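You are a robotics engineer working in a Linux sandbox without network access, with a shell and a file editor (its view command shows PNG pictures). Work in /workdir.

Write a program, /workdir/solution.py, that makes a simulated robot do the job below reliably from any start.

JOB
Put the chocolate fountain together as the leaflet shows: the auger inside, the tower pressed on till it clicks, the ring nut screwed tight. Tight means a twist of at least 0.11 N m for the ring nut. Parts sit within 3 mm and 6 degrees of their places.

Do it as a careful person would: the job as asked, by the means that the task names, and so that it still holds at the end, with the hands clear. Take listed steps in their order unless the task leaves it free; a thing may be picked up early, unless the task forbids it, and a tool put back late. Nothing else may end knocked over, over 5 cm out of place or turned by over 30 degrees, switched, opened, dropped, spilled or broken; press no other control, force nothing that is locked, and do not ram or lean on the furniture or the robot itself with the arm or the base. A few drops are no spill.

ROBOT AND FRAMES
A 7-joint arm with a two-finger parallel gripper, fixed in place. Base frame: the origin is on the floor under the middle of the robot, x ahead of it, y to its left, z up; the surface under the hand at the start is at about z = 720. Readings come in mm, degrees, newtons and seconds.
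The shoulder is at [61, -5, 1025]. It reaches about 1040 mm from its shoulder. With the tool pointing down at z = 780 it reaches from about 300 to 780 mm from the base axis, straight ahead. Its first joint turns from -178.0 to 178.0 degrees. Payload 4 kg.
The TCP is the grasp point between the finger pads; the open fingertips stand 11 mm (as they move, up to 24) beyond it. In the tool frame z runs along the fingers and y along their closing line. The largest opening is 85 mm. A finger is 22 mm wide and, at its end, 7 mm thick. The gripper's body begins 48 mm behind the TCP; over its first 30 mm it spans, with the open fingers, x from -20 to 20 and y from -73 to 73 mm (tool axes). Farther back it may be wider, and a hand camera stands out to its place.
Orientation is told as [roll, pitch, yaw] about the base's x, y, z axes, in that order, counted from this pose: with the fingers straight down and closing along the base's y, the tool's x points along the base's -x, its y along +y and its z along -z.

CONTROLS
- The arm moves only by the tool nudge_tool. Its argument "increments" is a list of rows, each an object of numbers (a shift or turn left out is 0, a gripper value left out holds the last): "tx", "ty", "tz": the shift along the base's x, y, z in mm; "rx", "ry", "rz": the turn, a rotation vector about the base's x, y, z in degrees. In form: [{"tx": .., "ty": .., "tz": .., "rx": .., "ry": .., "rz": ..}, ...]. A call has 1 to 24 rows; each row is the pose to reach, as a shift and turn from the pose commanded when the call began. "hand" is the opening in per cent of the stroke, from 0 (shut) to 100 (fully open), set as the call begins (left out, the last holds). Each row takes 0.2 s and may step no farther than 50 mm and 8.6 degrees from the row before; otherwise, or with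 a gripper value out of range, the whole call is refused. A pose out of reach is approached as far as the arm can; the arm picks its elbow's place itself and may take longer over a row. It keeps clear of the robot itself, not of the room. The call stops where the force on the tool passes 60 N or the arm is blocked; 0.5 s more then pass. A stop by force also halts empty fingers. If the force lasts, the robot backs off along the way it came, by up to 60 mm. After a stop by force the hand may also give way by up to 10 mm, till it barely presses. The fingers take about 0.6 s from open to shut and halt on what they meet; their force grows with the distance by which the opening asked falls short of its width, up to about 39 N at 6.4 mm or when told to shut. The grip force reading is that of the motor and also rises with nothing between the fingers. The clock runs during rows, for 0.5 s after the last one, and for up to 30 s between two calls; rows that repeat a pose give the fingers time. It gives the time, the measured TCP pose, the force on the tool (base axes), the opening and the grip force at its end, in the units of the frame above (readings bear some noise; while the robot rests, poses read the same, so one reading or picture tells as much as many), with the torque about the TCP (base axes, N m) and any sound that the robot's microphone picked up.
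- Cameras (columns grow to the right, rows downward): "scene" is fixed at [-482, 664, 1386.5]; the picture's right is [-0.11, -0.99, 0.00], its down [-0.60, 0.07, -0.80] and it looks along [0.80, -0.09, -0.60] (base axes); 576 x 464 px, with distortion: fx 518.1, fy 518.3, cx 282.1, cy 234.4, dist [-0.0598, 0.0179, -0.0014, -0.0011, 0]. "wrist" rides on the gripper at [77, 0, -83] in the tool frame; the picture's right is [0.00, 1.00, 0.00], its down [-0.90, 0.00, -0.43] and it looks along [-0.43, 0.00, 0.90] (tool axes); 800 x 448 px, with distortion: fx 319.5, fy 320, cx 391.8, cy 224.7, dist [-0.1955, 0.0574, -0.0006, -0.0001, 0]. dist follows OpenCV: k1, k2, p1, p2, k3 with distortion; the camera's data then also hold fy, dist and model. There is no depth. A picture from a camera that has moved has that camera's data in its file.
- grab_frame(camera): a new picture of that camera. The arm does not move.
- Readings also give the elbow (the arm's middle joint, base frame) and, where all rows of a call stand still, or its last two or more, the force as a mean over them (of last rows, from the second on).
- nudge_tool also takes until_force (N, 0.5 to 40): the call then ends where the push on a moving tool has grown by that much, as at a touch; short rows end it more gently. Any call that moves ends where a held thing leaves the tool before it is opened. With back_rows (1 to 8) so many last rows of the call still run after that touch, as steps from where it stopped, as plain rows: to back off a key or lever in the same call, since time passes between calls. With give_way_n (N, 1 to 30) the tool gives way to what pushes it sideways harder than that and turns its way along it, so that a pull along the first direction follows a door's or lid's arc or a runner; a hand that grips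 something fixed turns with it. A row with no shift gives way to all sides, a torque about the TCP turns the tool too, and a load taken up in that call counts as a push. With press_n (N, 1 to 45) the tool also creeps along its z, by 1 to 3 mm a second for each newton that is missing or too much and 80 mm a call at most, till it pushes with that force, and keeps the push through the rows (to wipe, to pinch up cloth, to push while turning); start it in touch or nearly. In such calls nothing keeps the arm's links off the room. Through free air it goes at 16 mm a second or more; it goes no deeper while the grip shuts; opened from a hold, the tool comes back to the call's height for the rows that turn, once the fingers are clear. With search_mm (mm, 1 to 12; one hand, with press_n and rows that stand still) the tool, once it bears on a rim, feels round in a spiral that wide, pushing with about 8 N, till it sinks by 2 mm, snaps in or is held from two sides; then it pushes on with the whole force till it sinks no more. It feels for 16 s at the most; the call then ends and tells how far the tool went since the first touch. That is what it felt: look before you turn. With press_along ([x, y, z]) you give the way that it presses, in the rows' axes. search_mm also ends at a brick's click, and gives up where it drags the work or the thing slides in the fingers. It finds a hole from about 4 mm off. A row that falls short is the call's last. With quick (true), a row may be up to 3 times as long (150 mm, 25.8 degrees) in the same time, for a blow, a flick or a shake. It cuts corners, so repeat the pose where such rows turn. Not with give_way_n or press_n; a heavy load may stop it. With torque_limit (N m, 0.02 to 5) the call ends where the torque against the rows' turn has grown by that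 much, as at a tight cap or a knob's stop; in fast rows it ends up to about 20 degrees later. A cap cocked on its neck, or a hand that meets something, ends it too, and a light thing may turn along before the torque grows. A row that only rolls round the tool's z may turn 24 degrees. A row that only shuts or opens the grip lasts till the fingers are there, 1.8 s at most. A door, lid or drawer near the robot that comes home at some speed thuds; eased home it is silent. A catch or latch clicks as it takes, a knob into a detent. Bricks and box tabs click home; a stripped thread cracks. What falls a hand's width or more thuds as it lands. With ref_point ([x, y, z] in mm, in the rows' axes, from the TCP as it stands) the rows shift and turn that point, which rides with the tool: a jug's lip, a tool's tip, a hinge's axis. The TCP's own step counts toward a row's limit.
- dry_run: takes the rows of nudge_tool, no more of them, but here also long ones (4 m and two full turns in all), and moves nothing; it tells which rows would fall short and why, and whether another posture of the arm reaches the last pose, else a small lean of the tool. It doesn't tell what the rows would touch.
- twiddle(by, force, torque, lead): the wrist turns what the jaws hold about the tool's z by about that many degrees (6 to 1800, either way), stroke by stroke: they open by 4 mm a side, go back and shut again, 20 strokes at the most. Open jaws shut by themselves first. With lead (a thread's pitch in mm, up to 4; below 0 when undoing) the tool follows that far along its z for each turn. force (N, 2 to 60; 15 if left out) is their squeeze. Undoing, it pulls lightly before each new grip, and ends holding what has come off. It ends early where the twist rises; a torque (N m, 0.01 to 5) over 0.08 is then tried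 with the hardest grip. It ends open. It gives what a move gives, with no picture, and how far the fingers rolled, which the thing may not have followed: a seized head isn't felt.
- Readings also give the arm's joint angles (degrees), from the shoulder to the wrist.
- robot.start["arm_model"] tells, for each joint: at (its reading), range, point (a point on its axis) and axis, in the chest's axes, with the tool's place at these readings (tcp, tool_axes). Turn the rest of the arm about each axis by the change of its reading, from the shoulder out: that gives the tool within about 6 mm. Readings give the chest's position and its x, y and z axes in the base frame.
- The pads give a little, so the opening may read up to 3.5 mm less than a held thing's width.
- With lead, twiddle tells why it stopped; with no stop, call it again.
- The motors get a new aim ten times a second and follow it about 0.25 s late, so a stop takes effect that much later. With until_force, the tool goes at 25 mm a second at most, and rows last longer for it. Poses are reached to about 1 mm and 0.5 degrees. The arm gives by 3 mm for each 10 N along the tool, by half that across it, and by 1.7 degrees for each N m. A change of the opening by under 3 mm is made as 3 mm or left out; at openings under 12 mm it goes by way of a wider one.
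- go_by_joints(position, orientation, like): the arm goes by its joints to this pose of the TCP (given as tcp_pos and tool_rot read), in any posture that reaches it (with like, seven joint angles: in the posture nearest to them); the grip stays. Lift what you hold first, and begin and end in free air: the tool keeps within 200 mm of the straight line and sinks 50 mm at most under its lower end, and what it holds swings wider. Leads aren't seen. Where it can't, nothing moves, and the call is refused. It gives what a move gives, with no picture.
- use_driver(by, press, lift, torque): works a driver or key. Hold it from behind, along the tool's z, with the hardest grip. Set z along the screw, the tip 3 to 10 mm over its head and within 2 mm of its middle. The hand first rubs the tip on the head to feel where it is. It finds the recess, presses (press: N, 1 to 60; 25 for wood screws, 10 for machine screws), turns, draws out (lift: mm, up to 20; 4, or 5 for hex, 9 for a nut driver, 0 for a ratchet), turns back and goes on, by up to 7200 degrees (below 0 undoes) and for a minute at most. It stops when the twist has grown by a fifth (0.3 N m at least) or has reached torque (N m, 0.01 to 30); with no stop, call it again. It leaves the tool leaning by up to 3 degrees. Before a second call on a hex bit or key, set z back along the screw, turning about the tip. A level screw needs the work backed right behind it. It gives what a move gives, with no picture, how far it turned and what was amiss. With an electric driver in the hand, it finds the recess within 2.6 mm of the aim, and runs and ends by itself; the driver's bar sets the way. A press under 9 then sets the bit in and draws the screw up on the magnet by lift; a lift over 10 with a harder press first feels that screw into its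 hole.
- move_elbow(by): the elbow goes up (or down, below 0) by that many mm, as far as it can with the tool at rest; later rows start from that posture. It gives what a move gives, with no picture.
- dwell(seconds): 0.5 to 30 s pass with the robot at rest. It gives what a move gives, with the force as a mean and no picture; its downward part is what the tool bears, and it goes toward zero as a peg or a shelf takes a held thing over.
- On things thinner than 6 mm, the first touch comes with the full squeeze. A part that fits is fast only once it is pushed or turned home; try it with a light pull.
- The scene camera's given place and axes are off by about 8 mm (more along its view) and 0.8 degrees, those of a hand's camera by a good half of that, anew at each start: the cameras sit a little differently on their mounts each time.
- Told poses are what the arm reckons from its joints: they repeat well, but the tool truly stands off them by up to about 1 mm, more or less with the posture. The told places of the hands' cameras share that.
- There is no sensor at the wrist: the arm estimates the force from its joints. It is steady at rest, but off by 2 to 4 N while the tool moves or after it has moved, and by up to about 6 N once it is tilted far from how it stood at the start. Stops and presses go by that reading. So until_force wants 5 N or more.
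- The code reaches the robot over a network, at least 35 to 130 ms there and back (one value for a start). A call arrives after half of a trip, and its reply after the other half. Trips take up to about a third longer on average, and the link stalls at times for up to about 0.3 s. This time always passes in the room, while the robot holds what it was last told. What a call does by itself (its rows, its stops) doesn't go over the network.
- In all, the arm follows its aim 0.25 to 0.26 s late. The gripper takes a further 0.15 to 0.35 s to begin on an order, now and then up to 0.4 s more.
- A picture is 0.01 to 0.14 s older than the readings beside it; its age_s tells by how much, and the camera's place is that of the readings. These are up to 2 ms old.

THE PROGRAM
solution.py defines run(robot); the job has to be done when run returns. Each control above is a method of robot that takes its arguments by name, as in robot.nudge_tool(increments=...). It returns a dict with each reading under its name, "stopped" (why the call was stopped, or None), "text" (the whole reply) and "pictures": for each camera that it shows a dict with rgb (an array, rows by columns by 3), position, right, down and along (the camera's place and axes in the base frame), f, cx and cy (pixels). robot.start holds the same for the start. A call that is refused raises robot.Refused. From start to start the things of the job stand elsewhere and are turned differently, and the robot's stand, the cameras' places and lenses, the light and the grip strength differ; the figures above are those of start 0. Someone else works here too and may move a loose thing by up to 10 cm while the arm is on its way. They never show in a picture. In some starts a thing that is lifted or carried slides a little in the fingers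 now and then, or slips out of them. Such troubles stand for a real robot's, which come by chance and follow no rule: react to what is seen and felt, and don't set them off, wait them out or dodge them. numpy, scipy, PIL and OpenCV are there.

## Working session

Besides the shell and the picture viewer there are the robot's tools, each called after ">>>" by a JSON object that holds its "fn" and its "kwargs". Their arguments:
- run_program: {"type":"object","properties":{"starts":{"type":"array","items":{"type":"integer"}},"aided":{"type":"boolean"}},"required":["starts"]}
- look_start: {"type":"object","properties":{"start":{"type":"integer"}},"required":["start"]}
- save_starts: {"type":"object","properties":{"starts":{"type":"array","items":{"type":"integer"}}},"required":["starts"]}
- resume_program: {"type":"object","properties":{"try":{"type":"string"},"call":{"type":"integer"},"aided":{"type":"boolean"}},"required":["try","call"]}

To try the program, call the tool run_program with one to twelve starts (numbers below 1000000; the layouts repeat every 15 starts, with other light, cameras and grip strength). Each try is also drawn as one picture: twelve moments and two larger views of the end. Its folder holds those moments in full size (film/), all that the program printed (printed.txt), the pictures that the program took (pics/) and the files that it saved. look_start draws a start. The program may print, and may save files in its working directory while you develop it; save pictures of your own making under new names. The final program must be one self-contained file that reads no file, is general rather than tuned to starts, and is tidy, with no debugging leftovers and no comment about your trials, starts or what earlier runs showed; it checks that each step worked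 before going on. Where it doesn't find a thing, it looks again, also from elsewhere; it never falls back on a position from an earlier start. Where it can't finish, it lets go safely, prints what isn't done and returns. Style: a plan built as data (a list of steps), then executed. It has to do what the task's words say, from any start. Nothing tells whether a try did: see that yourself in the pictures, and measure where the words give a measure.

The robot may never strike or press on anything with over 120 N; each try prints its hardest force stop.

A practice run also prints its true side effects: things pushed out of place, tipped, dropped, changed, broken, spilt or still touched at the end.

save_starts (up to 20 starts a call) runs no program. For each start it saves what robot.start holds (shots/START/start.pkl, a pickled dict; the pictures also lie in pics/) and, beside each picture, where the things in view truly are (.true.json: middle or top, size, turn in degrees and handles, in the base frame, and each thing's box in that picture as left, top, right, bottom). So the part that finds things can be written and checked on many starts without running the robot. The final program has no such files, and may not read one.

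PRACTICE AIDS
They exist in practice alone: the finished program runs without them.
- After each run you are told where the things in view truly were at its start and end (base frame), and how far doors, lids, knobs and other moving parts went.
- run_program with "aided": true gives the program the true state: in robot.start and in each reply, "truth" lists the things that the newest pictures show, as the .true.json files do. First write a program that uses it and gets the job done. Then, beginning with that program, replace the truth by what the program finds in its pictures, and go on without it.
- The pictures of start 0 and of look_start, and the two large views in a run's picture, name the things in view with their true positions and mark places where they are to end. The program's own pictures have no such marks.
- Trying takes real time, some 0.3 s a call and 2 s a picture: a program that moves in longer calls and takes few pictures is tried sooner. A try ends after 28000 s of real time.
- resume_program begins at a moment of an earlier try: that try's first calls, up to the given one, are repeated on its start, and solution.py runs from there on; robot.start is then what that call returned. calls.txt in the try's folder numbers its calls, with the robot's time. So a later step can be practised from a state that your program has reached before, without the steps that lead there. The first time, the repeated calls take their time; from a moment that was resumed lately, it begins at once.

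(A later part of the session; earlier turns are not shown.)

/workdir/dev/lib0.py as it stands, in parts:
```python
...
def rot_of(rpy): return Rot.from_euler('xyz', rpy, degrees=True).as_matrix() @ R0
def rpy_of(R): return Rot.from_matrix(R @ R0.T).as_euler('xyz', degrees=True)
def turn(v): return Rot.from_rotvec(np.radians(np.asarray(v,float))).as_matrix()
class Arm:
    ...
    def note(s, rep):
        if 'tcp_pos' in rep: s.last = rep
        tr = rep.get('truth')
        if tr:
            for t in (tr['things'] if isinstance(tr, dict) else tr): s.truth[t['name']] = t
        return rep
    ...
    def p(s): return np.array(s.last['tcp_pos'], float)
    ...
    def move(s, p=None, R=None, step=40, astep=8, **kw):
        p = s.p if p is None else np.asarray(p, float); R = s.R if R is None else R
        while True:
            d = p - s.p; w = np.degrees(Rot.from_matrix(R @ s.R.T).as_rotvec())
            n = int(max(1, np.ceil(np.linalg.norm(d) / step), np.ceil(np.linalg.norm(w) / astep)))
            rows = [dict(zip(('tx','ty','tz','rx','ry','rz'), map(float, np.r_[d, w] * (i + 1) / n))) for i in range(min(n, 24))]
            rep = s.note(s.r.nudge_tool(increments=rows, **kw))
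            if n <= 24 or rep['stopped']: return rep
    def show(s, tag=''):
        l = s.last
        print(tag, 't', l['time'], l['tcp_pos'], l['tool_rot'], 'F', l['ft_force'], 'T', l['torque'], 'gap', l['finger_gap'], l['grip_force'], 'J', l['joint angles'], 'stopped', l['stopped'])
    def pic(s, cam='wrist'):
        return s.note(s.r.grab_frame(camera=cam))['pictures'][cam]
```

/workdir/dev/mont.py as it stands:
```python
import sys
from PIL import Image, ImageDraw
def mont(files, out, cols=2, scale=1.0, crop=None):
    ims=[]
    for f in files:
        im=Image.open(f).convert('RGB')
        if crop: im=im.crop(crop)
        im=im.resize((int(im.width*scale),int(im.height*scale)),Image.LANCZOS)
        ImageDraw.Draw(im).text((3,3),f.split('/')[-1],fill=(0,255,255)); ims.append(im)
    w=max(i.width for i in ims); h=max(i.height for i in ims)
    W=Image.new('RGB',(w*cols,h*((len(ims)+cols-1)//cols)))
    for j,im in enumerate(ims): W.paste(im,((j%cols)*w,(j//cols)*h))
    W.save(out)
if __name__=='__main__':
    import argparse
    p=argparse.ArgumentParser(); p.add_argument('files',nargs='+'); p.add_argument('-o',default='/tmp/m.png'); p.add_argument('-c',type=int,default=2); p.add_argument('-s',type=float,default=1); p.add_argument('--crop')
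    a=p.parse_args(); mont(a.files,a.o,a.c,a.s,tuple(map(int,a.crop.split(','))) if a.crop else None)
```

View /tmp/m.png

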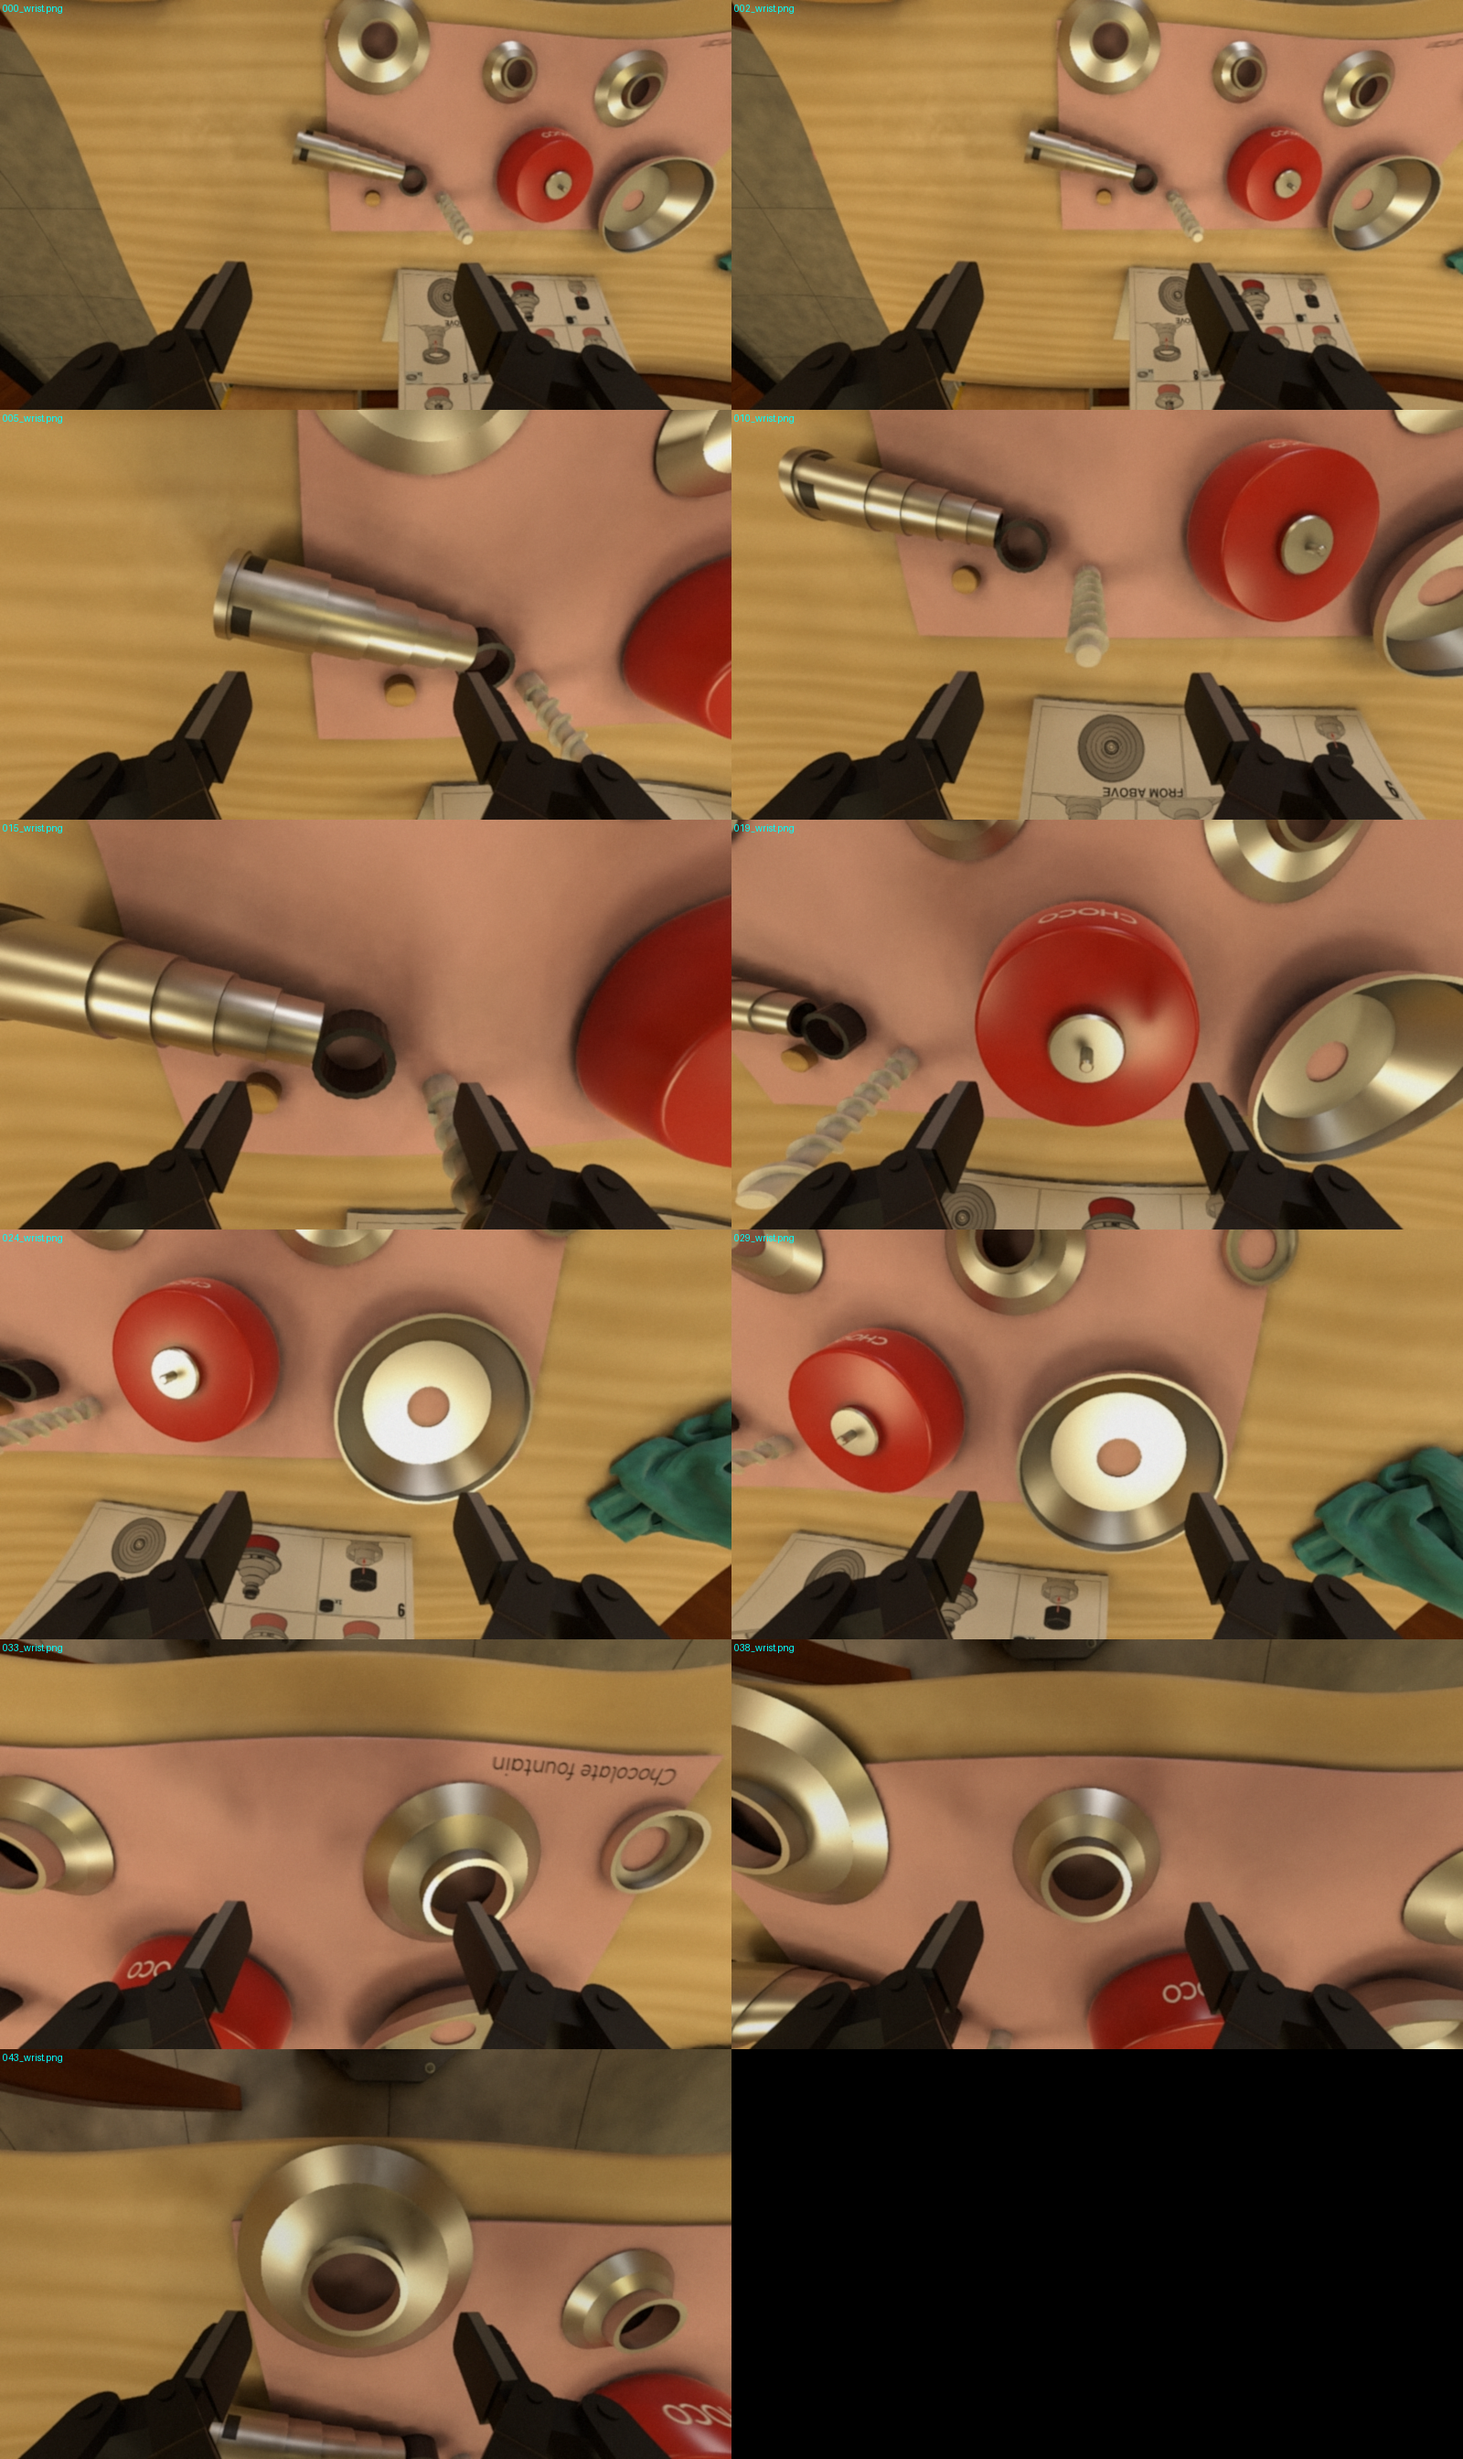

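```bash
cd /workdir; cat >> dev/lib0.py <<'EOF'

def skew(a): return np.array([[0,-a[2],a[1]],[a[2],0,-a[0]],[-a[1],a[0],0]])
class Kin:
    def __init__(s, start):
        m = start['arm_model']; C = np.array(start['chest axes']).T; o = np.array(start['chest position'])
        s.q0 = np.array(m['at']); s.lim = np.array(m['range'])
        s.pt = np.array(m['point']) @ C.T + o
        ax = np.array(m['axis']) @ C.T; s.ax = ax / np.linalg.norm(ax, axis=1)[:, None]
        s.p0 = np.array(start['tcp_pos']); s.R0 = rot_of(start['tool_rot'])
        s.K = [skew(a) for a in s.ax]; s.K2 = [k @ k for k in s.K]
    def fk(s, q):
        R = np.eye(3); t = np.zeros(3); P = []; A = []
        for i, d in enumerate(np.radians(q - s.q0)):
            P.append(R @ s.pt[i] + t); A.append(R @ s.ax[i])
            R = R @ (np.eye(3) + np.sin(d) * s.K[i] + (1 - np.cos(d)) * s.K2[i]); t = P[-1] - R @ s.pt[i]
        return R @ s.p0 + t, R @ s.R0, np.array(P), np.array(A)
    def ik(s, p, R):
        az = np.degrees(np.arctan2(p[1] - s.pt[0][1], p[0] - s.pt[0][0]))
        best = None
        for j7 in (0, 120, -120):
            q = np.array([az, 45, 0, 70, 0, 65, j7], float)
            for it in range(60):
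                pp, RR, P, A = s.fk(q)
                e = np.r_[(p - pp) / 300, Rot.from_matrix(R @ RR.T).as_rotvec()]
                J = np.vstack([np.cross(A, pp - P).T / 300, A.T]); J[:, 2] = 0
                dq = np.degrees(J.T @ np.linalg.solve(J @ J.T + 1e-4 * np.eye(6), e))
                q = np.clip(q + dq * min(1, 20 / (np.abs(dq).max() + 1e-9)), s.lim[:, 0] + 2, s.lim[:, 1] - 2)
                if np.abs(e).max() < 1e-3: return q
        return None
def aim(az, lean, spin=0):
    """tool leaning outward along azimuth az; spin 0: camera on the outer side"""
    return turn([0,0,az]) @ turn([0,-lean,0]) @ np.diag([1.,-1,-1]) @ turn([0,0,spin])
CAM_P = np.array([77., 0, -83]); CAM_Z = np.array([-0.4309, 0, 0.9024])
EOF
cat dev/lib0.py > solution.py; cat >> solution.py <<'EOF'
def run(robot):
    a = Arm(robot); k = Kin(robot.start)
    def goj(p, R):
        q = k.ik(p, R)
        if q is None: print('no ik', p); return False
        try: a.note(robot.go_by_joints(position=[float(x) for x in p], orientation=[float(x) for x in rpy_of(R)], like=[float(x) for x in q]))
        except robot.Refused as e: print('refused', e); return False
        print('   q', q.round(1)); return True
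    T = dict(a.truth); log = []
    def shot(n):
        a.show(n); pic = a.pic(); log.append(dict(name=n, pic=pic, p=a.p, R=a.R, truth=dict(a.truth), gap=a.last['finger_gap']))
    def look(n, c, d, az, lean, spin):
        R = aim(az, lean, spin); p = c - R @ CAM_Z * d - R @ CAM_P
        if goj(p, R): shot(n)
    B = np.array(T['fountain base']['centre'])
    for spin in (0, 80, 160, -80, -160):
        look('over', B * [1, 1, 0] + [-60, 0, 740], 380, 20, 10, spin)
    for n in ['fountain base', 'fountain bowl', 'crown', 'medium tier', 'small tier', 'large tier', 'fountain tower', 'ring nut', 'auger']:
        c = np.array(a.truth[n]['centre']); az = np.degrees(np.arctan2(c[1], c[0] - 60))
        d = 230 if n in ('auger','fountain bowl','ring nut') else 190
        for lean, spin in ((25, 0), (5, 90), (5, -90), (10, 160)):
            look(n, c, d, az, lean, spin)
            if spin == 0: a.pic('scene')
            a.move(a.p + [0, 0, 80])
    pickle.dump(log, open('log.pkl', 'wb'))
EOF
```

```text
(no output)
```

>>> {"fn": "run_program", "kwargs": {"starts": [1], "aided": true}}

```text
start 1: the program ran to its end; ended at 402 s after 127 calls; force stops 0; side effects: none; picture: runs/004_start1/film.png
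truly, at the start (base frame, mm): crown middle [440.0, 479.0, 731.0], turned 151.0 degrees; fountain bowl middle [625.0, 425.0, 745.0], turned -90.0 degrees; auger middle [670.0, 70.0, 787.0], turned -90.0 degrees; large tier middle [468.0, -52.0, 739.0], turned -83.0 degrees; medium tier middle [495.0, 340.0, 739.0], turned -90.0 degrees; small tier middle [451.0, 143.0, 739.0], turned -25.0 degrees; fountain tower middle [677.0, -75.0, 748.0], turned 3.0 degrees; ring nut middle [738.0, 179.0, 735.0], turned -97.0 degrees; fountain base middle [625.0, 220.0, 763.0], turned -90.0 degrees; chocolate fountain kit board middle [580.0, 220.0, 730.0], turned -90.0 degrees
truly, at the end (base frame, mm): crown middle [440.0, 479.0, 731.0], turned 151.0 degrees; fountain bowl middle [625.0, 425.0, 745.0], turned -90.0 degrees; auger middle [670.0, 70.0, 787.0], turned -80.0 degrees; large tier middle [468.0, -52.0, 739.0], turned -83.0 degrees; medium tier middle [495.0, 340.0, 739.0], turned -90.0 degrees; small tier middle [451.0, 143.0, 739.0], turned -25.0 degrees; fountain tower middle [677.0, -77.0, 748.0], turned -54.0 degrees; ring nut middle [738.0, 179.0, 735.0], turned -97.0 degrees; fountain base middle [625.0, 220.0, 763.0], turned -90.0 degrees; chocolate fountain kit board middle [580.0, 220.0, 730.0], turned -90.0 degrees; chocolate fountain leaflet middle [924.0, 194.0, 853.0], turned -99.0 degrees
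[-7.5, 38.2, -0.6, 103.1, 1.8, 13.6, -1.5] stopped None
   q [ -7.6  48.6   0.   71.7  -0.1  54.7 -89.3]
fountain tower t 294.1 [668.9, -79.3, 835.3] [-5.2, 0.1, 83.3] F [-0.8, 0.4, -1.0] T [-0.02, -0.24, -0.12] gap 85.1 0.0 J [-7.2, 48.5, 0.6, 72.1, -0.5, 54.3, -88.8] stopped None
   q [-6.6 48.6  0.  71.8  0.1 54.6 89.6]
fountain tower t 304.9 [669.9, -69.4, 836.1] [5.0, 0.1, -97.0] F [-1.2, -0.2, -0.8] T [0.27, -0.17, -0.29] gap 85.1 0.1 J [-7.7, 48.7, -2.0, 71.6, 1.7, 54.8, 88.5] stopped None
   q [-7.300e+00  4.440e+01  0.000e+00  8.200e+01 -1.000e-01  4.360e+01
 -1.596e+02]
fountain tower t 319.1 [657.0, -74.4, 834.6] [-3.6, -9.2, 13.2] F [-1.2, 0.2, 0.1] T [0.08, -0.38, -0.18] gap 85.1 0.1 J [-7.2, 44.5, -0.2, 81.7, 0.5, 44.0, -160.3] stopped None
   q [14.6 43.5  0.  84.2 -0.1 27.3  0.2]
ring nut t 328.9 [706.6, 171.1, 857.2] [-0.1, 25.3, -165.3] F [-0.8, -0.1, 0.0] T [-0.09, -0.11, -0.54] gap 85.1 0.1 J [14.4, 43.4, -0.4, 84.6, 0.3, 26.7, -0.1] stopped None
   q [ 12.7  58.6   0.   45.6  -0.2  70.9 -87.9]
ring nut t 335.2 [733.0, 155.2, 859.2] [-5.1, 0.2, 105.0] F [-0.9, -0.2, -0.5] T [-0.15, -0.18, -0.17] gap 85.1 0.3 J [13.3, 58.4, 1.4, 45.8, -1.3, 70.7, -87.3] stopped None
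   q [16.6 58.5  0.  45.6  0.2 70.8 88.1]
ring nut t 345.8 [722.2, 197.4, 858.8] [4.9, 0.0, -75.3] F [-0.6, 0.7, -0.4] T [0.18, 0.08, -0.21] gap 85.1 0.0 J [15.9, 58.7, -2.1, 45.3, 2.0, 71.0, 87.3] stopped None
   q [  13.9   49.9    0.    65.9   -0.2   54.2 -159. ]
ring nut t 359.9 [699.4, 160.9, 853.5] [-3.6, -9.4, 35.2] F [-1.5, 1.4, -1.9] T [-0.28, -0.29, -0.07] gap 85.1 0.0 J [15.4, 50.0, 2.9, 65.9, -2.9, 54.2, -157.3] stopped None
   q [ 6.4 29.7  0.  99.9 -0.1 25.5  0.3]
auger t 369.6 [637.5, 66.2, 909.7] [0.1, 24.9, -173.7] F [-0.7, 2.1, -1.5] T [-0.35, -0.24, -0.39] gap 85.1 0.0 J [6.3, 29.7, -0.3, 99.8, 0.8, 25.6, -0.9] stopped None
   q [  4.2  42.5   0.   69.1  -0.3  63.5 -87.5]
auger t 375.9 [661.6, 46.8, 911.1] [-5.1, -0.1, 96.7] F [-0.7, 0.9, -0.1] T [-0.2, -0.01, -0.05] gap 85.1 0.1 J [4.8, 42.4, 1.3, 69.2, -1.3, 63.3, -86.7] stopped None
   q [ 8.6 42.5  0.  69.1  0.3 63.4 87.8]
auger t 386.6 [656.4, 91.0, 911.1] [5.1, 0.1, -83.7] F [-0.2, -0.4, 0.9] T [0.3, -0.17, -0.2] gap 85.1 0.0 J [8.6, 42.4, 0.0, 69.4, 0.1, 63.1, 87.7] stopped None
   q [   5.5   35.6    0.    84.2   -0.3   50.2 -158.8]
auger t 400.7 [629.2, 57.7, 906.1] [-3.5, -9.3, 27.1] F [-0.7, 1.1, -0.4] T [-0.25, -0.16, -0.19] gap 85.1 0.0 J [7.8, 35.6, 3.7, 84.0, -3.1, 50.5, -156.5] stopped None
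```

```bash
cd /workdir; ls runs/004_start1 runs/004_start1/pics | grep -v json | tr '\n' ' '; python3 -c "
import pickle
from PIL import Image
L=pickle.load(open('runs/004_start1/log.pkl','rb'))
import os; os.makedirs('/tmp/v',exist_ok=True)
for i,l in enumerate(L): Image.fromarray(l['pic']['rgb']).save(f'/tmp/v/{i:02d}.png')
print([(i,l['name']) for i,l in enumerate(L)]); print(L[-1]['truth']['chocolate fountain leaflet'])
"; python3 dev/mont.py /tmp/v/0[0-5].png -c 2
```

```text
runs/004_start1: calls.txt film film.png log.pkl pics printed.txt solution.py  runs/004_start1/pics: 000_scene.png 000_wrist.png 003_wrist.png 005_wrist.png 008_wrist.png 011_wrist.png 014_wrist.png 017_wrist.png 018_scene.png 022_wrist.png 026_wrist.png 030_wrist.png 034_wrist.png 035_scene.png 039_wrist.png 043_wrist.png 047_wrist.png 051_wrist.png 052_scene.png 055_wrist.png 060_wrist.png 064_wrist.png 068_wrist.png 069_scene.png 072_wrist.png 076_wrist.png 080_wrist.png 083_wrist.png 084_scene.png 087_wrist.png 091_wrist.png 095_wrist.png 098_wrist.png 099_scene.png 102_wrist.png 106_wrist.png 110_wrist.png 113_wrist.png 114_scene.png 117_wrist.png 121_wrist.png 124_wrist.png 128_wrist.png 129_scene.png 132_wrist.png 135_wrist.png 139_wrist.png 143_wrist.png 144_scene.png 147_wrist.png 150_wrist.png 154_wrist.png [(0, 'over'), (1, 'over'), (2, 'over'), (3, 'over'), (4, 'over'), (5, 'fountain base'), (6, 'fountain base'), (7, 'fountain base'), (8, 'fountain base'), (9, 'fountain bowl'), (10, 'fountain bowl'), (11, 'fountain bowl'), (12, 'fountain bowl'), (13, 'crown'), (14, 'crown'), (15, 'crown'), (16, 'crown'), (17, 'medium tier'), (18, 'medium tier'), (19, 'medium tier'), (20, 'medium tier'), (21, 'small tier'), (22, 'small tier'), (23, 'small tier'), (24, 'small tier'), (25, 'large tier'),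 (26, 'large tier'), (27, 'large tier'), (28, 'large tier'), (29, 'fountain tower'), (30, 'fountain tower'), (31, 'fountain tower'), (32, 'fountain tower'), (33, 'ring nut'), (34, 'ring nut'), (35, 'ring nut'), (36, 'ring nut'), (37, 'auger'), (38, 'auger'), (39, 'auger'), (40, 'auger')]
{'name': 'chocolate fountain leaflet', 'centre': [924.0, 194.0, 853.0], 'size': [420.0, 193.0, 265.0], 'yaw': -99.0, 'tilt': 0, 'foot_top_z': [720.0, 985.0]}
```

View /tmp/m.png

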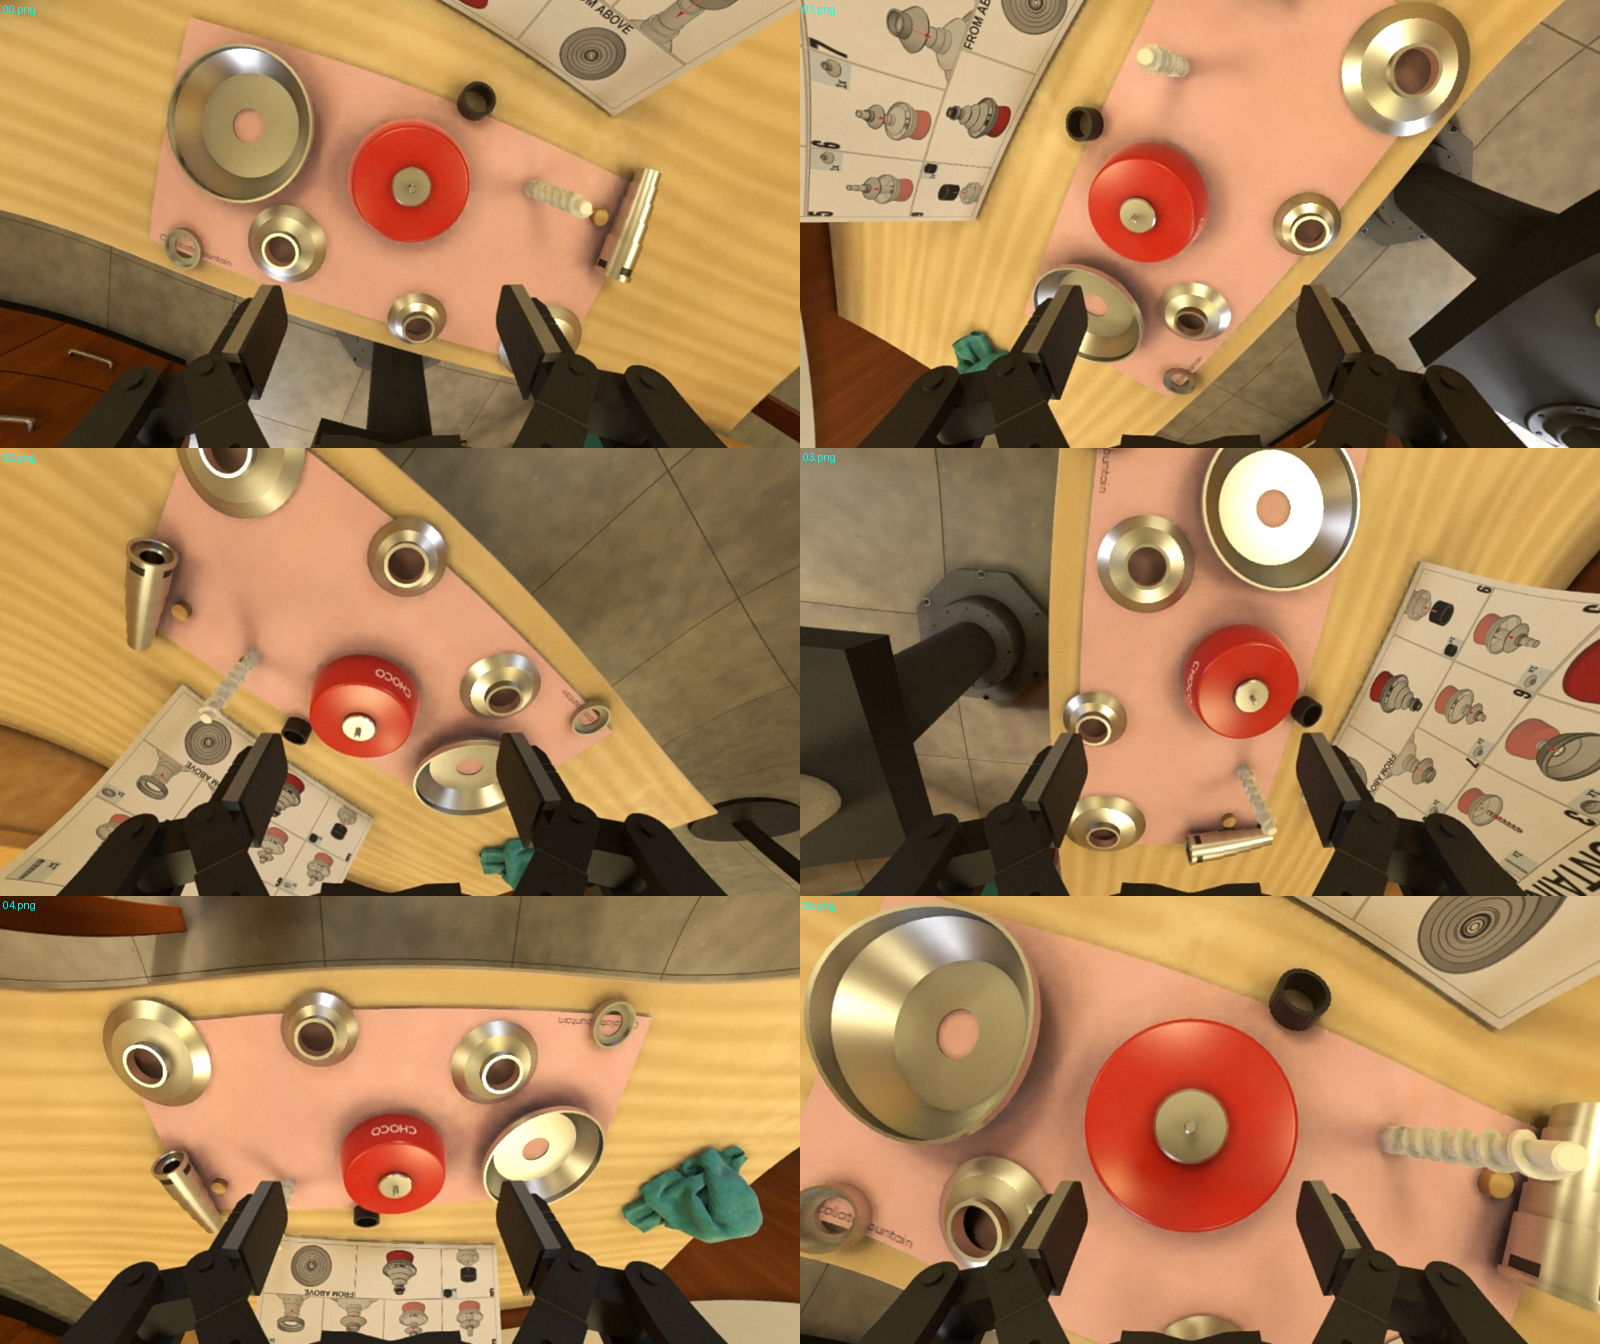

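```bash
cd /workdir; python3 dev/mont.py /tmp/v/0[6-8].png /tmp/v/1[3-5].png /tmp/v/3[3-5].png -c 3 -s 3 --crop 305,145,485,325 -o /tmp/m1.png;  python3 dev/mont.py /tmp/v/{29,30,31,32,38,40}.png -c 3 -s 1.6 --crop 220,60,570,390 -o /tmp/m2.png
```

```text
(no output)
```

View /tmp/m1.png

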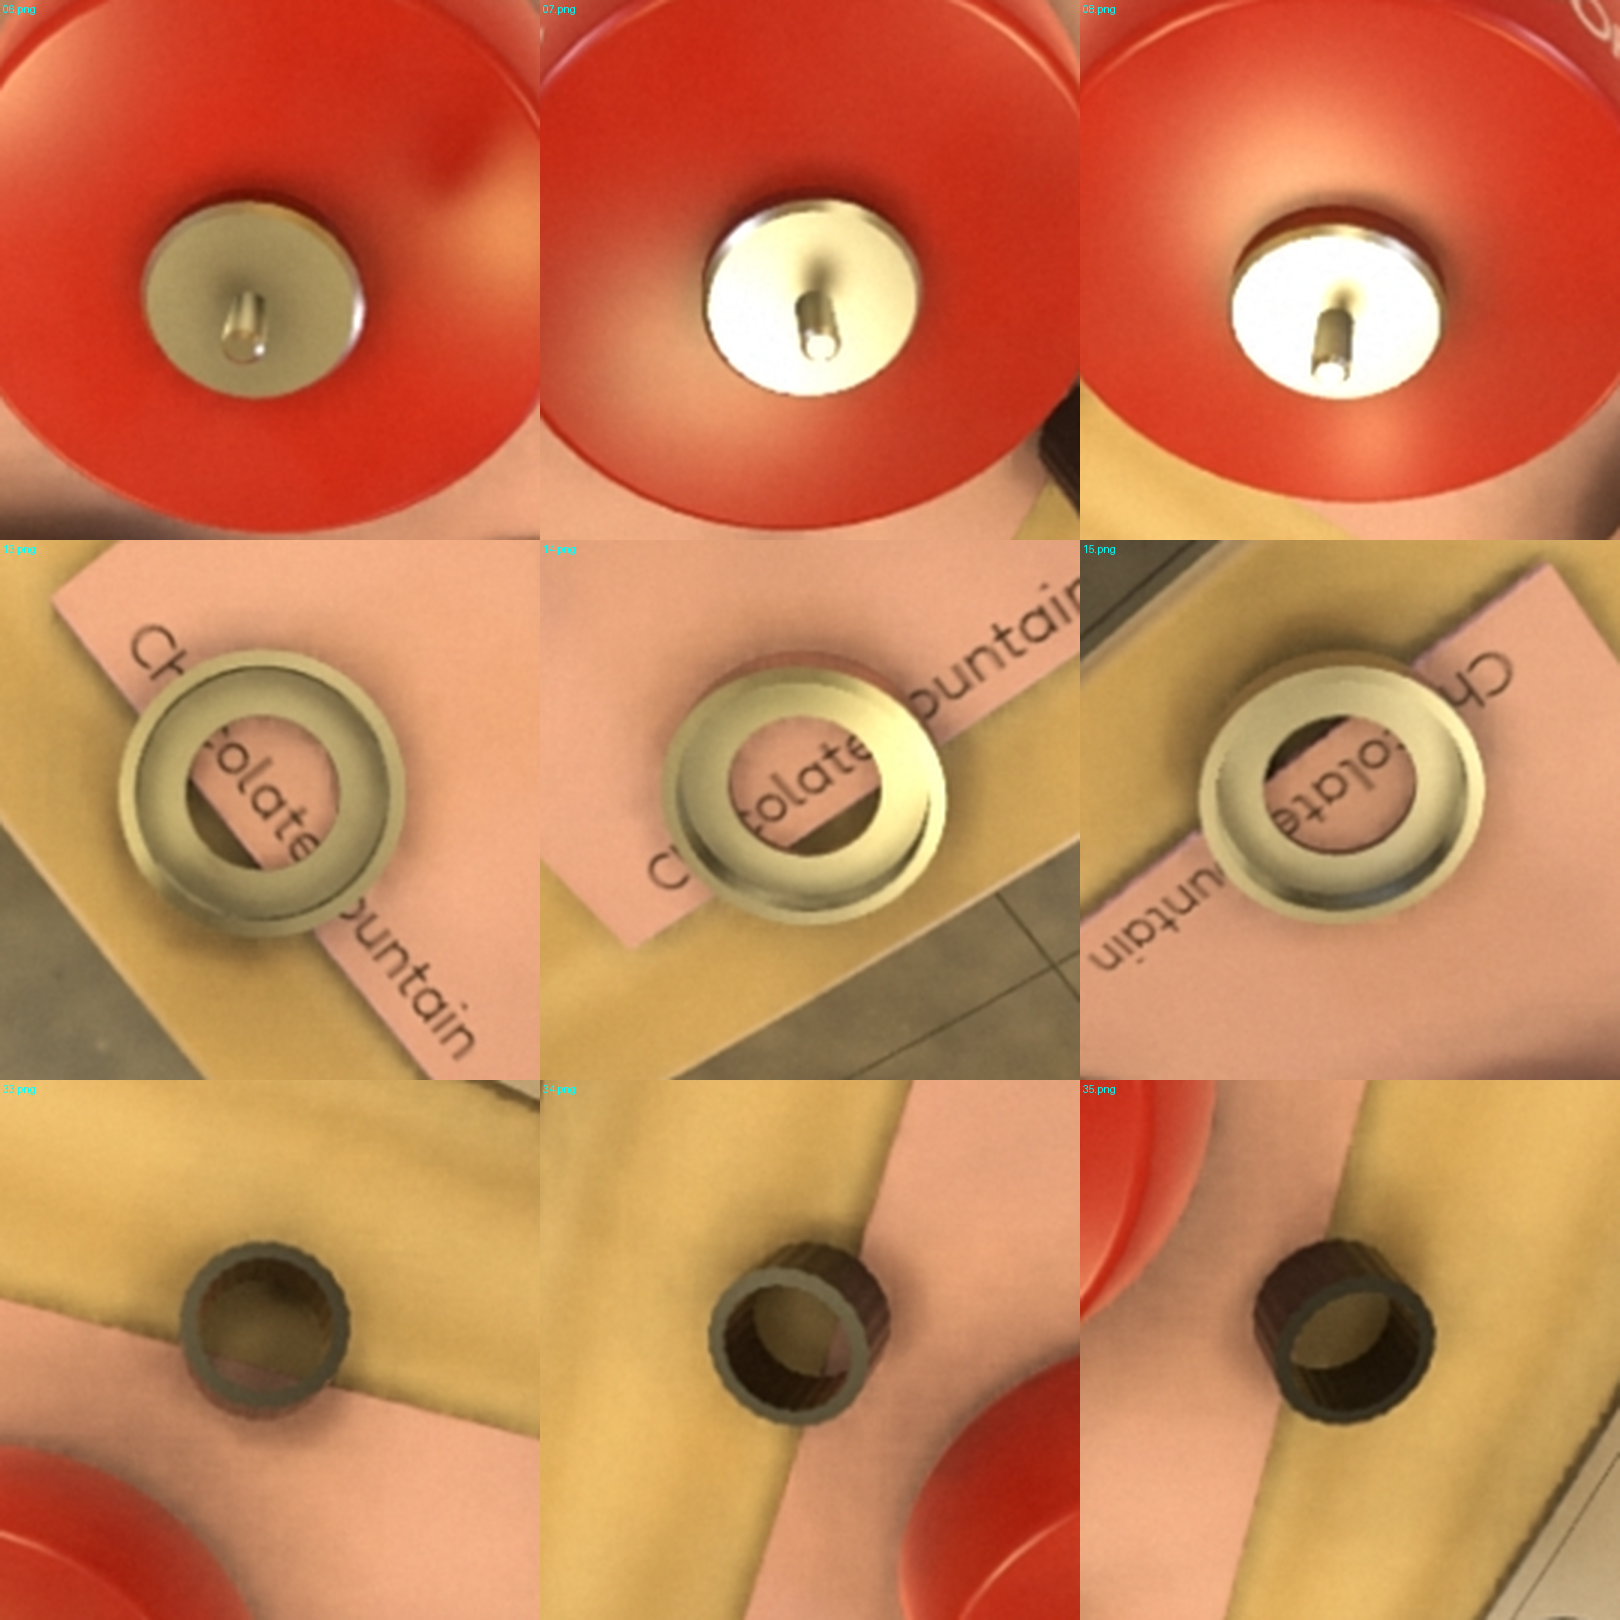

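View /tmp/m2.png

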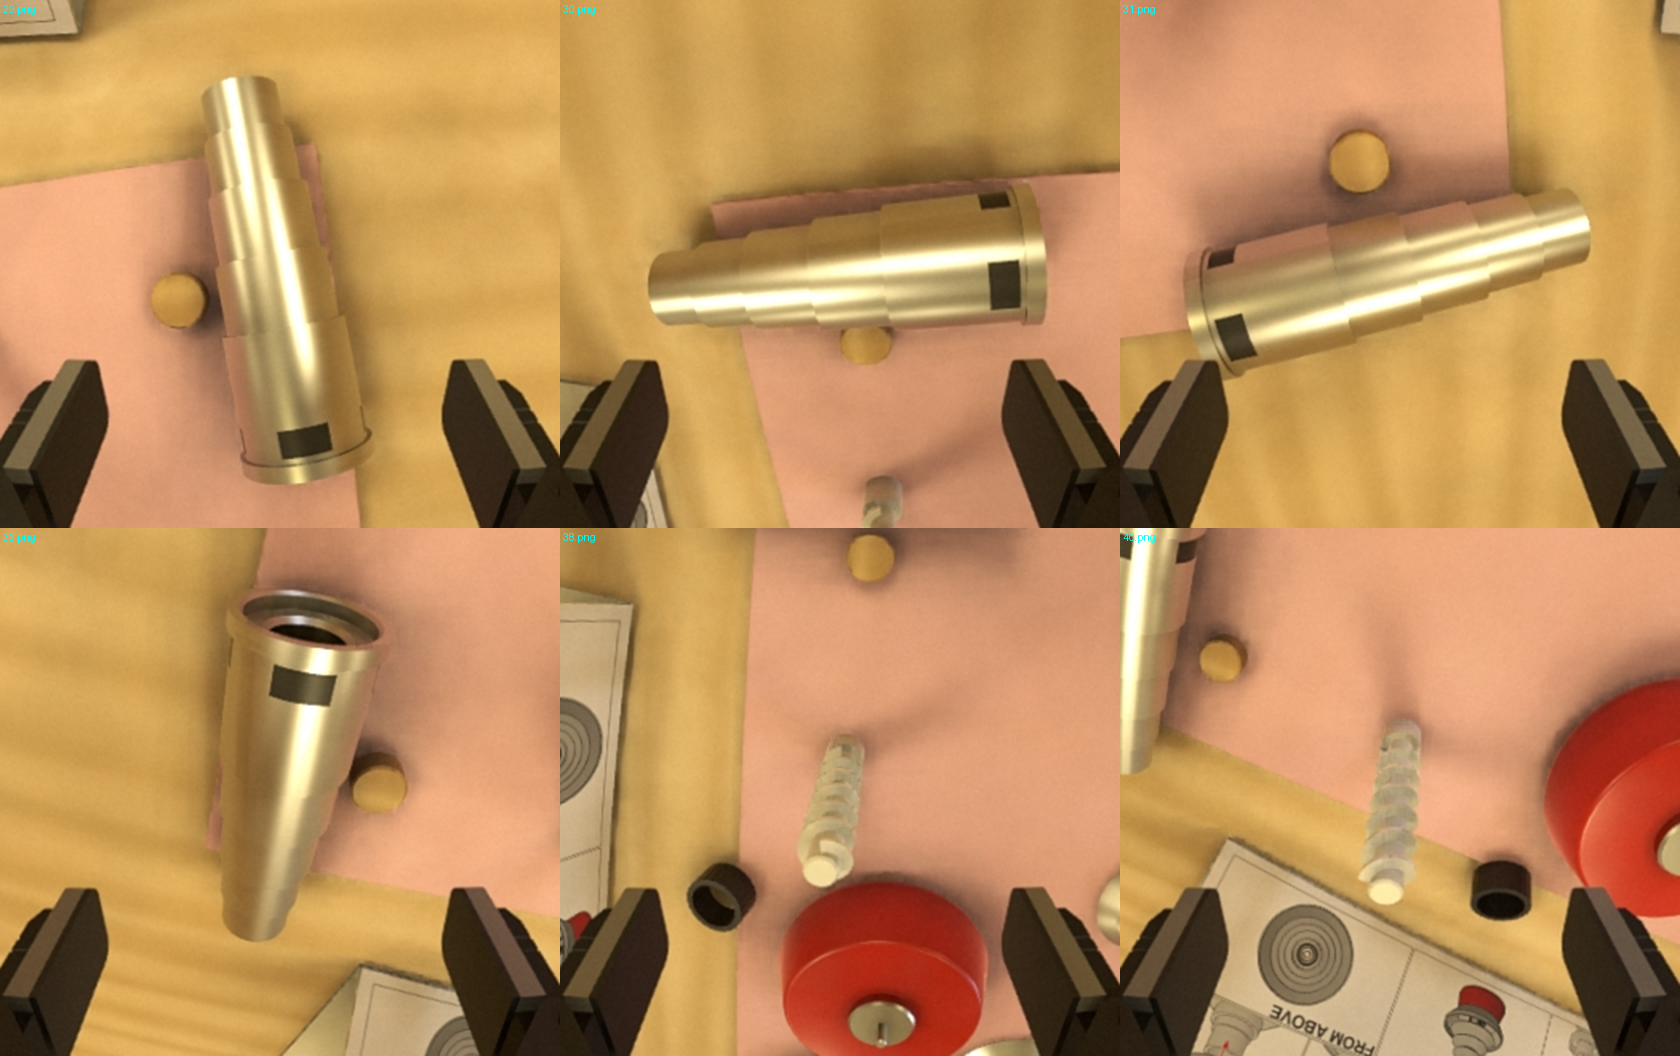

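```bash
cd /workdir; python3 -c "import torch" 2>&1 | tail -1; pip list 2>/dev/null | head -30; cat > dev/ba.py <<'EOF'
import sys, pickle, numpy as np, cv2
sys.path.insert(0,'/workdir/dev')
from lib0 import *
from scipy.optimize import least_squares
def camof(pic, he=np.zeros(6)):
    A=np.array([pic['right'],pic['down'],pic['along']]).T
    u,_,vt=np.linalg.svd(A); A=u@vt
    return np.array(pic['position'])+A@he[:3], A@turn(he[3:6])
def K(pic): return np.array([[pic['f'],0,pic['cx']],[0,pic['fy'],pic['cy']],[0,0,1]])
def proj(pic,he,P):
    o,A=camof(pic,he); q=(P-o)@A; x=q[...,0]/q[...,2]; y=q[...,1]/q[...,2]
    k1,k2,p1,p2,k3=pic['dist']; r=x*x+y*y; d=1+r*(k1+r*(k2+r*k3))
    return np.stack([pic['f']*(x*d+2*p1*x*y+p2*(r+2*x*x))+pic['cx'],pic['fy']*(y*d+p1*(r+2*y*y)+2*p2*x*y)+pic['cy']],-1)
def norm(pic,uv):
    x=cv2.undistortPointsIter(np.asarray(uv,float).reshape(-1,1,2),K(pic),np.array(pic['dist']),None,None,(3,50,1e-9)).reshape(-1,2)
    return np.c_[x,np.ones(len(x))]
if __name__=='__main__':
    L=pickle.load(open(sys.argv[1],'rb'))
    for l in L[:6]:
        o,A=camof(l['pic']); print((l['R'].T@(o-l['p'])).round(2),(l['R'].T@A).round(4).tolist())
    sift=cv2.SIFT_create(contrastThreshold=0.02); F=[]
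    for l in L:
        g=cv2.cvtColor(l['pic']['rgb'],cv2.COLOR_RGB2GRAY); m=np.full(g.shape,255,np.uint8); m[280:]=0
        kp,de=sift.detectAndCompute(g,m); F.append((norm(l['pic'],[k.pt for k in kp]),de))
    M=[]
    def res(he,M):
        out=[]
        for i,j,a,b in M:
            o1,A1=camof(L[i]['pic'],he); o2,A2=camof(L[j]['pic'],he)
            d1=a@A1.T; d2=b@A2.T; d1/=np.linalg.norm(d1,axis=1)[:,None]; d2/=np.linalg.norm(d2,axis=1)[:,None]
            t=(o2-o1)/np.linalg.norm(o2-o1); n1=np.cross(t,d1); n2=np.cross(t,d2)
            out.append(320*(n1*d2).sum(1)/np.sqrt((n1**2).sum(1)+(n2**2).sum(1)))
        return np.concatenate(out)
    bf=cv2.BFMatcher()
    for i in range(len(L)):
        for j in range(i):
            if np.linalg.norm(L[i]['pic']['position']-L[j]['pic']['position'])<40: continue
            mm=[m for m,n in bf.knnMatch(F[i][1],F[j][1],k=2) if m.distance<0.7*n.distance]
            if len(mm)<8: continue
            a=F[i][0][[m.queryIdx for m in mm]]; b=F[j][0][[m.trainIdx for m in mm]]
            ok=np.abs(res(np.zeros(6),[(i,j,a,b)]))<10
            if ok.sum()>=8: M.append((i,j,a[ok],b[ok]))
    print(len(M),sum(len(m[2]) for m in M))
    he=np.zeros(6)
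    for s in (3,1,.4):
        r=least_squares(res,he,args=(M,),loss='cauchy',f_scale=s); he=r.x; print(he.round(2),np.median(np.abs(r.fun)))
    np.save('/tmp/he.npy',he)
EOF
python3 dev/ba.py runs/004_start1/log.pkl
```

```text
ModuleNotFoundError: No module named 'torch'
[ 77.62  -0.98 -83.19] [[-0.0005, -0.9018, -0.4321], [1.0, -0.0007, 0.0003], [-0.0005, -0.4321, 0.9018]]
[ 76.57  -0.86 -83.44] [[-0.0008, -0.9027, -0.4303], [1.0, -0.0016, 0.0016], [-0.0021, -0.4303, 0.9027]]
[ 7.596e+01  5.000e-02 -8.319e+01] [[0.0011, -0.9041, -0.4273], [1.0, 0.0005, 0.0015], [-0.0011, -0.4273, 0.9041]]
[ 77.59   0.8  -83.34] [[-0.0003, -0.9025, -0.4307], [1.0, 0.0008, -0.0024], [0.0025, -0.4307, 0.9025]]
[ 76.49   1.4  -83.07] [[-0.0003, -0.9034, -0.4287], [1.0, 0.0001, -0.0009], [0.0009, -0.4287, 0.9034]]
[ 77.65  -0.54 -83.09] [[0.0013, -0.9017, -0.4325], [1.0, 0.0012, 0.0005], [0.0001, -0.4325, 0.9017]]
127 2536
[ 0.51 -0.88 -5.14  0.48 -0.16  0.15] 0.35300413425473864
[ 0.71 -1.   -5.35  0.46 -0.19  0.13] 0.3046144377530955
[ 0.77 -1.09 -5.35  0.45 -0.2   0.13] 0.3053897657710255
```

```bash
cd /workdir; cat > dev/rz.py <<'EOF'
from ba import *
from scipy.optimize import minimize
from PIL import Image, ImageDraw
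L=pickle.load(open('/workdir/runs/004_start1/log.pkl','rb')); he=np.load('/tmp/he.npy')
def grads(pic):
    im=cv2.GaussianBlur(np.sqrt(pic['rgb'].astype(np.float32))*16,(0,0),0.7)
    return cv2.Sobel(im,cv2.CV_32F,1,0)/8, cv2.Sobel(im,cv2.CV_32F,0,1)/8
for l in L: l['g']=grads(l['pic'])
def edge(l,c,Ax,r,z,n=72):
    th=np.arange(n)*2*np.pi/n; r=np.asarray(r,float)[...,None,None]; z=np.asarray(z,float)[...,None,None]
    u=np.c_[np.cos(th),np.sin(th),0*th]@Ax.T; t=np.c_[-np.sin(th),np.cos(th),0*th]@Ax.T
    P=c+r*u+z*Ax[:,2]; a=proj(l['pic'],he,P); b=proj(l['pic'],he,P+0.1*t)-a; b/=np.linalg.norm(b,axis=-1,keepdims=True)
    sh=a.shape[:-1]; m=a.reshape(-1,n,2).astype(np.float32)
    gx=cv2.remap(l['g'][0],m,None,cv2.INTER_LINEAR).reshape(*sh,3); gy=cv2.remap(l['g'][1],m,None,cv2.INTER_LINEAR).reshape(*sh,3)
    e=np.linalg.norm(gx*b[...,1:]-gy*b[...,:1],axis=-1)
    return (e/(e+6)).mean(-1)
if __name__=='__main__':
  from scipy.ndimage import maximum_filter
  tiles=[]
  for n,rm,zm in [('fountain base',76,80),('fountain bowl',92,44),('crown',32,16),('medium tier',57,32),('small tier',45,32),('large tier',70,32)]:
    V=[l for l in L if l['name']==n]; t=V[-1]['truth'][n]; c=np.array([*t['centre'][:2],726.]); I=np.eye(3)
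    rr,zz=np.meshgrid(np.arange(2,rm,.25),np.arange(-4,zm,.5))
    for it in range(2):
        S=np.mean([edge(l,c,I,rr,zz) for l in V],0)
        pk=np.argwhere((S==maximum_filter(S,7))); pk=pk[np.argsort(-S[tuple(pk.T)])][:12]
        R_,Z_=rr[tuple(pk.T)],zz[tuple(pk.T)]
        o=minimize(lambda d:-sum(edge(l,c+[*d,0],I,R_[:4],Z_[:4]).sum() for l in V),[0,0],method='Nelder-Mead',options=dict(initial_simplex=[[0,0],[.7,0],[0,.7]])); c=c+[*o.x,0]
    print(n,t['centre'],c.round(2)); print('   ',[(float(a),float(b),round(float(s),2)) for a,b,s in zip(R_,Z_,S[tuple(pk.T)])])
    im=cv2.resize((np.clip(S[::-1]/S.max(),0,1)**1.5*255).astype(np.uint8),None,fx=2,fy=4,interpolation=cv2.INTER_LINEAR); Image.fromarray(im).save(f'/tmp/rz_{len(tiles)}.png'); tiles.append(im)
EOF
cd dev; python3 rz.py; python3 mont.py /tmp/rz_?.png -c 2
```

```text
Traceback (most recent call last):
  File "/workdir/dev/rz.py", line 24, in <module>
    S=np.mean([edge(l,c,I,rr,zz) for l in V],0)
               ~~~~^^^^^^^^^^^^^
  File "/workdir/dev/rz.py", line 14, in edge
    gx=cv2.remap(l['g'][0],m,None,cv2.INTER_LINEAR).reshape(*sh,3); gy=cv2.remap(l['g'][1],m,None,cv2.INTER_LINEAR).reshape(*sh,3)
       ~~~~~~~~~^^^^^^^^^^^^^^^^^^^^^^^^^^^^^^^^^^^
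cv2.error: OpenCV(4.12.0) /io/opencv/modules/imgproc/src/imgwarp.cpp:1713: error: (-215:Assertion failed) dst.cols < SHRT_MAX && dst.rows < SHRT_MAX && src.cols < SHRT_MAX && src.rows < SHRT_MAX in function 'remap'

Traceback (most recent call last):
  File "/workdir/dev/mont.py", line 17, in <module>
    a=p.parse_args(); mont(a.files,a.o,a.c,a.s,tuple(map(int,a.crop.split(','))) if a.crop else None)
                      ~~~~^^^^^^^^^^^^^^^^^^^^^^^^^^^^^^^^^^^^^^^^^^^^^^^^^^^^^^^^^^^^^^^^^^^^^^^^^^^
  File "/workdir/dev/mont.py", line 6, in mont
    im=Image.open(f).convert('RGB')
       ~~~~~~~~~~^^^
FileNotFoundError: [Errno 2] No such file or directory: '/tmp/rz_?.png'
```

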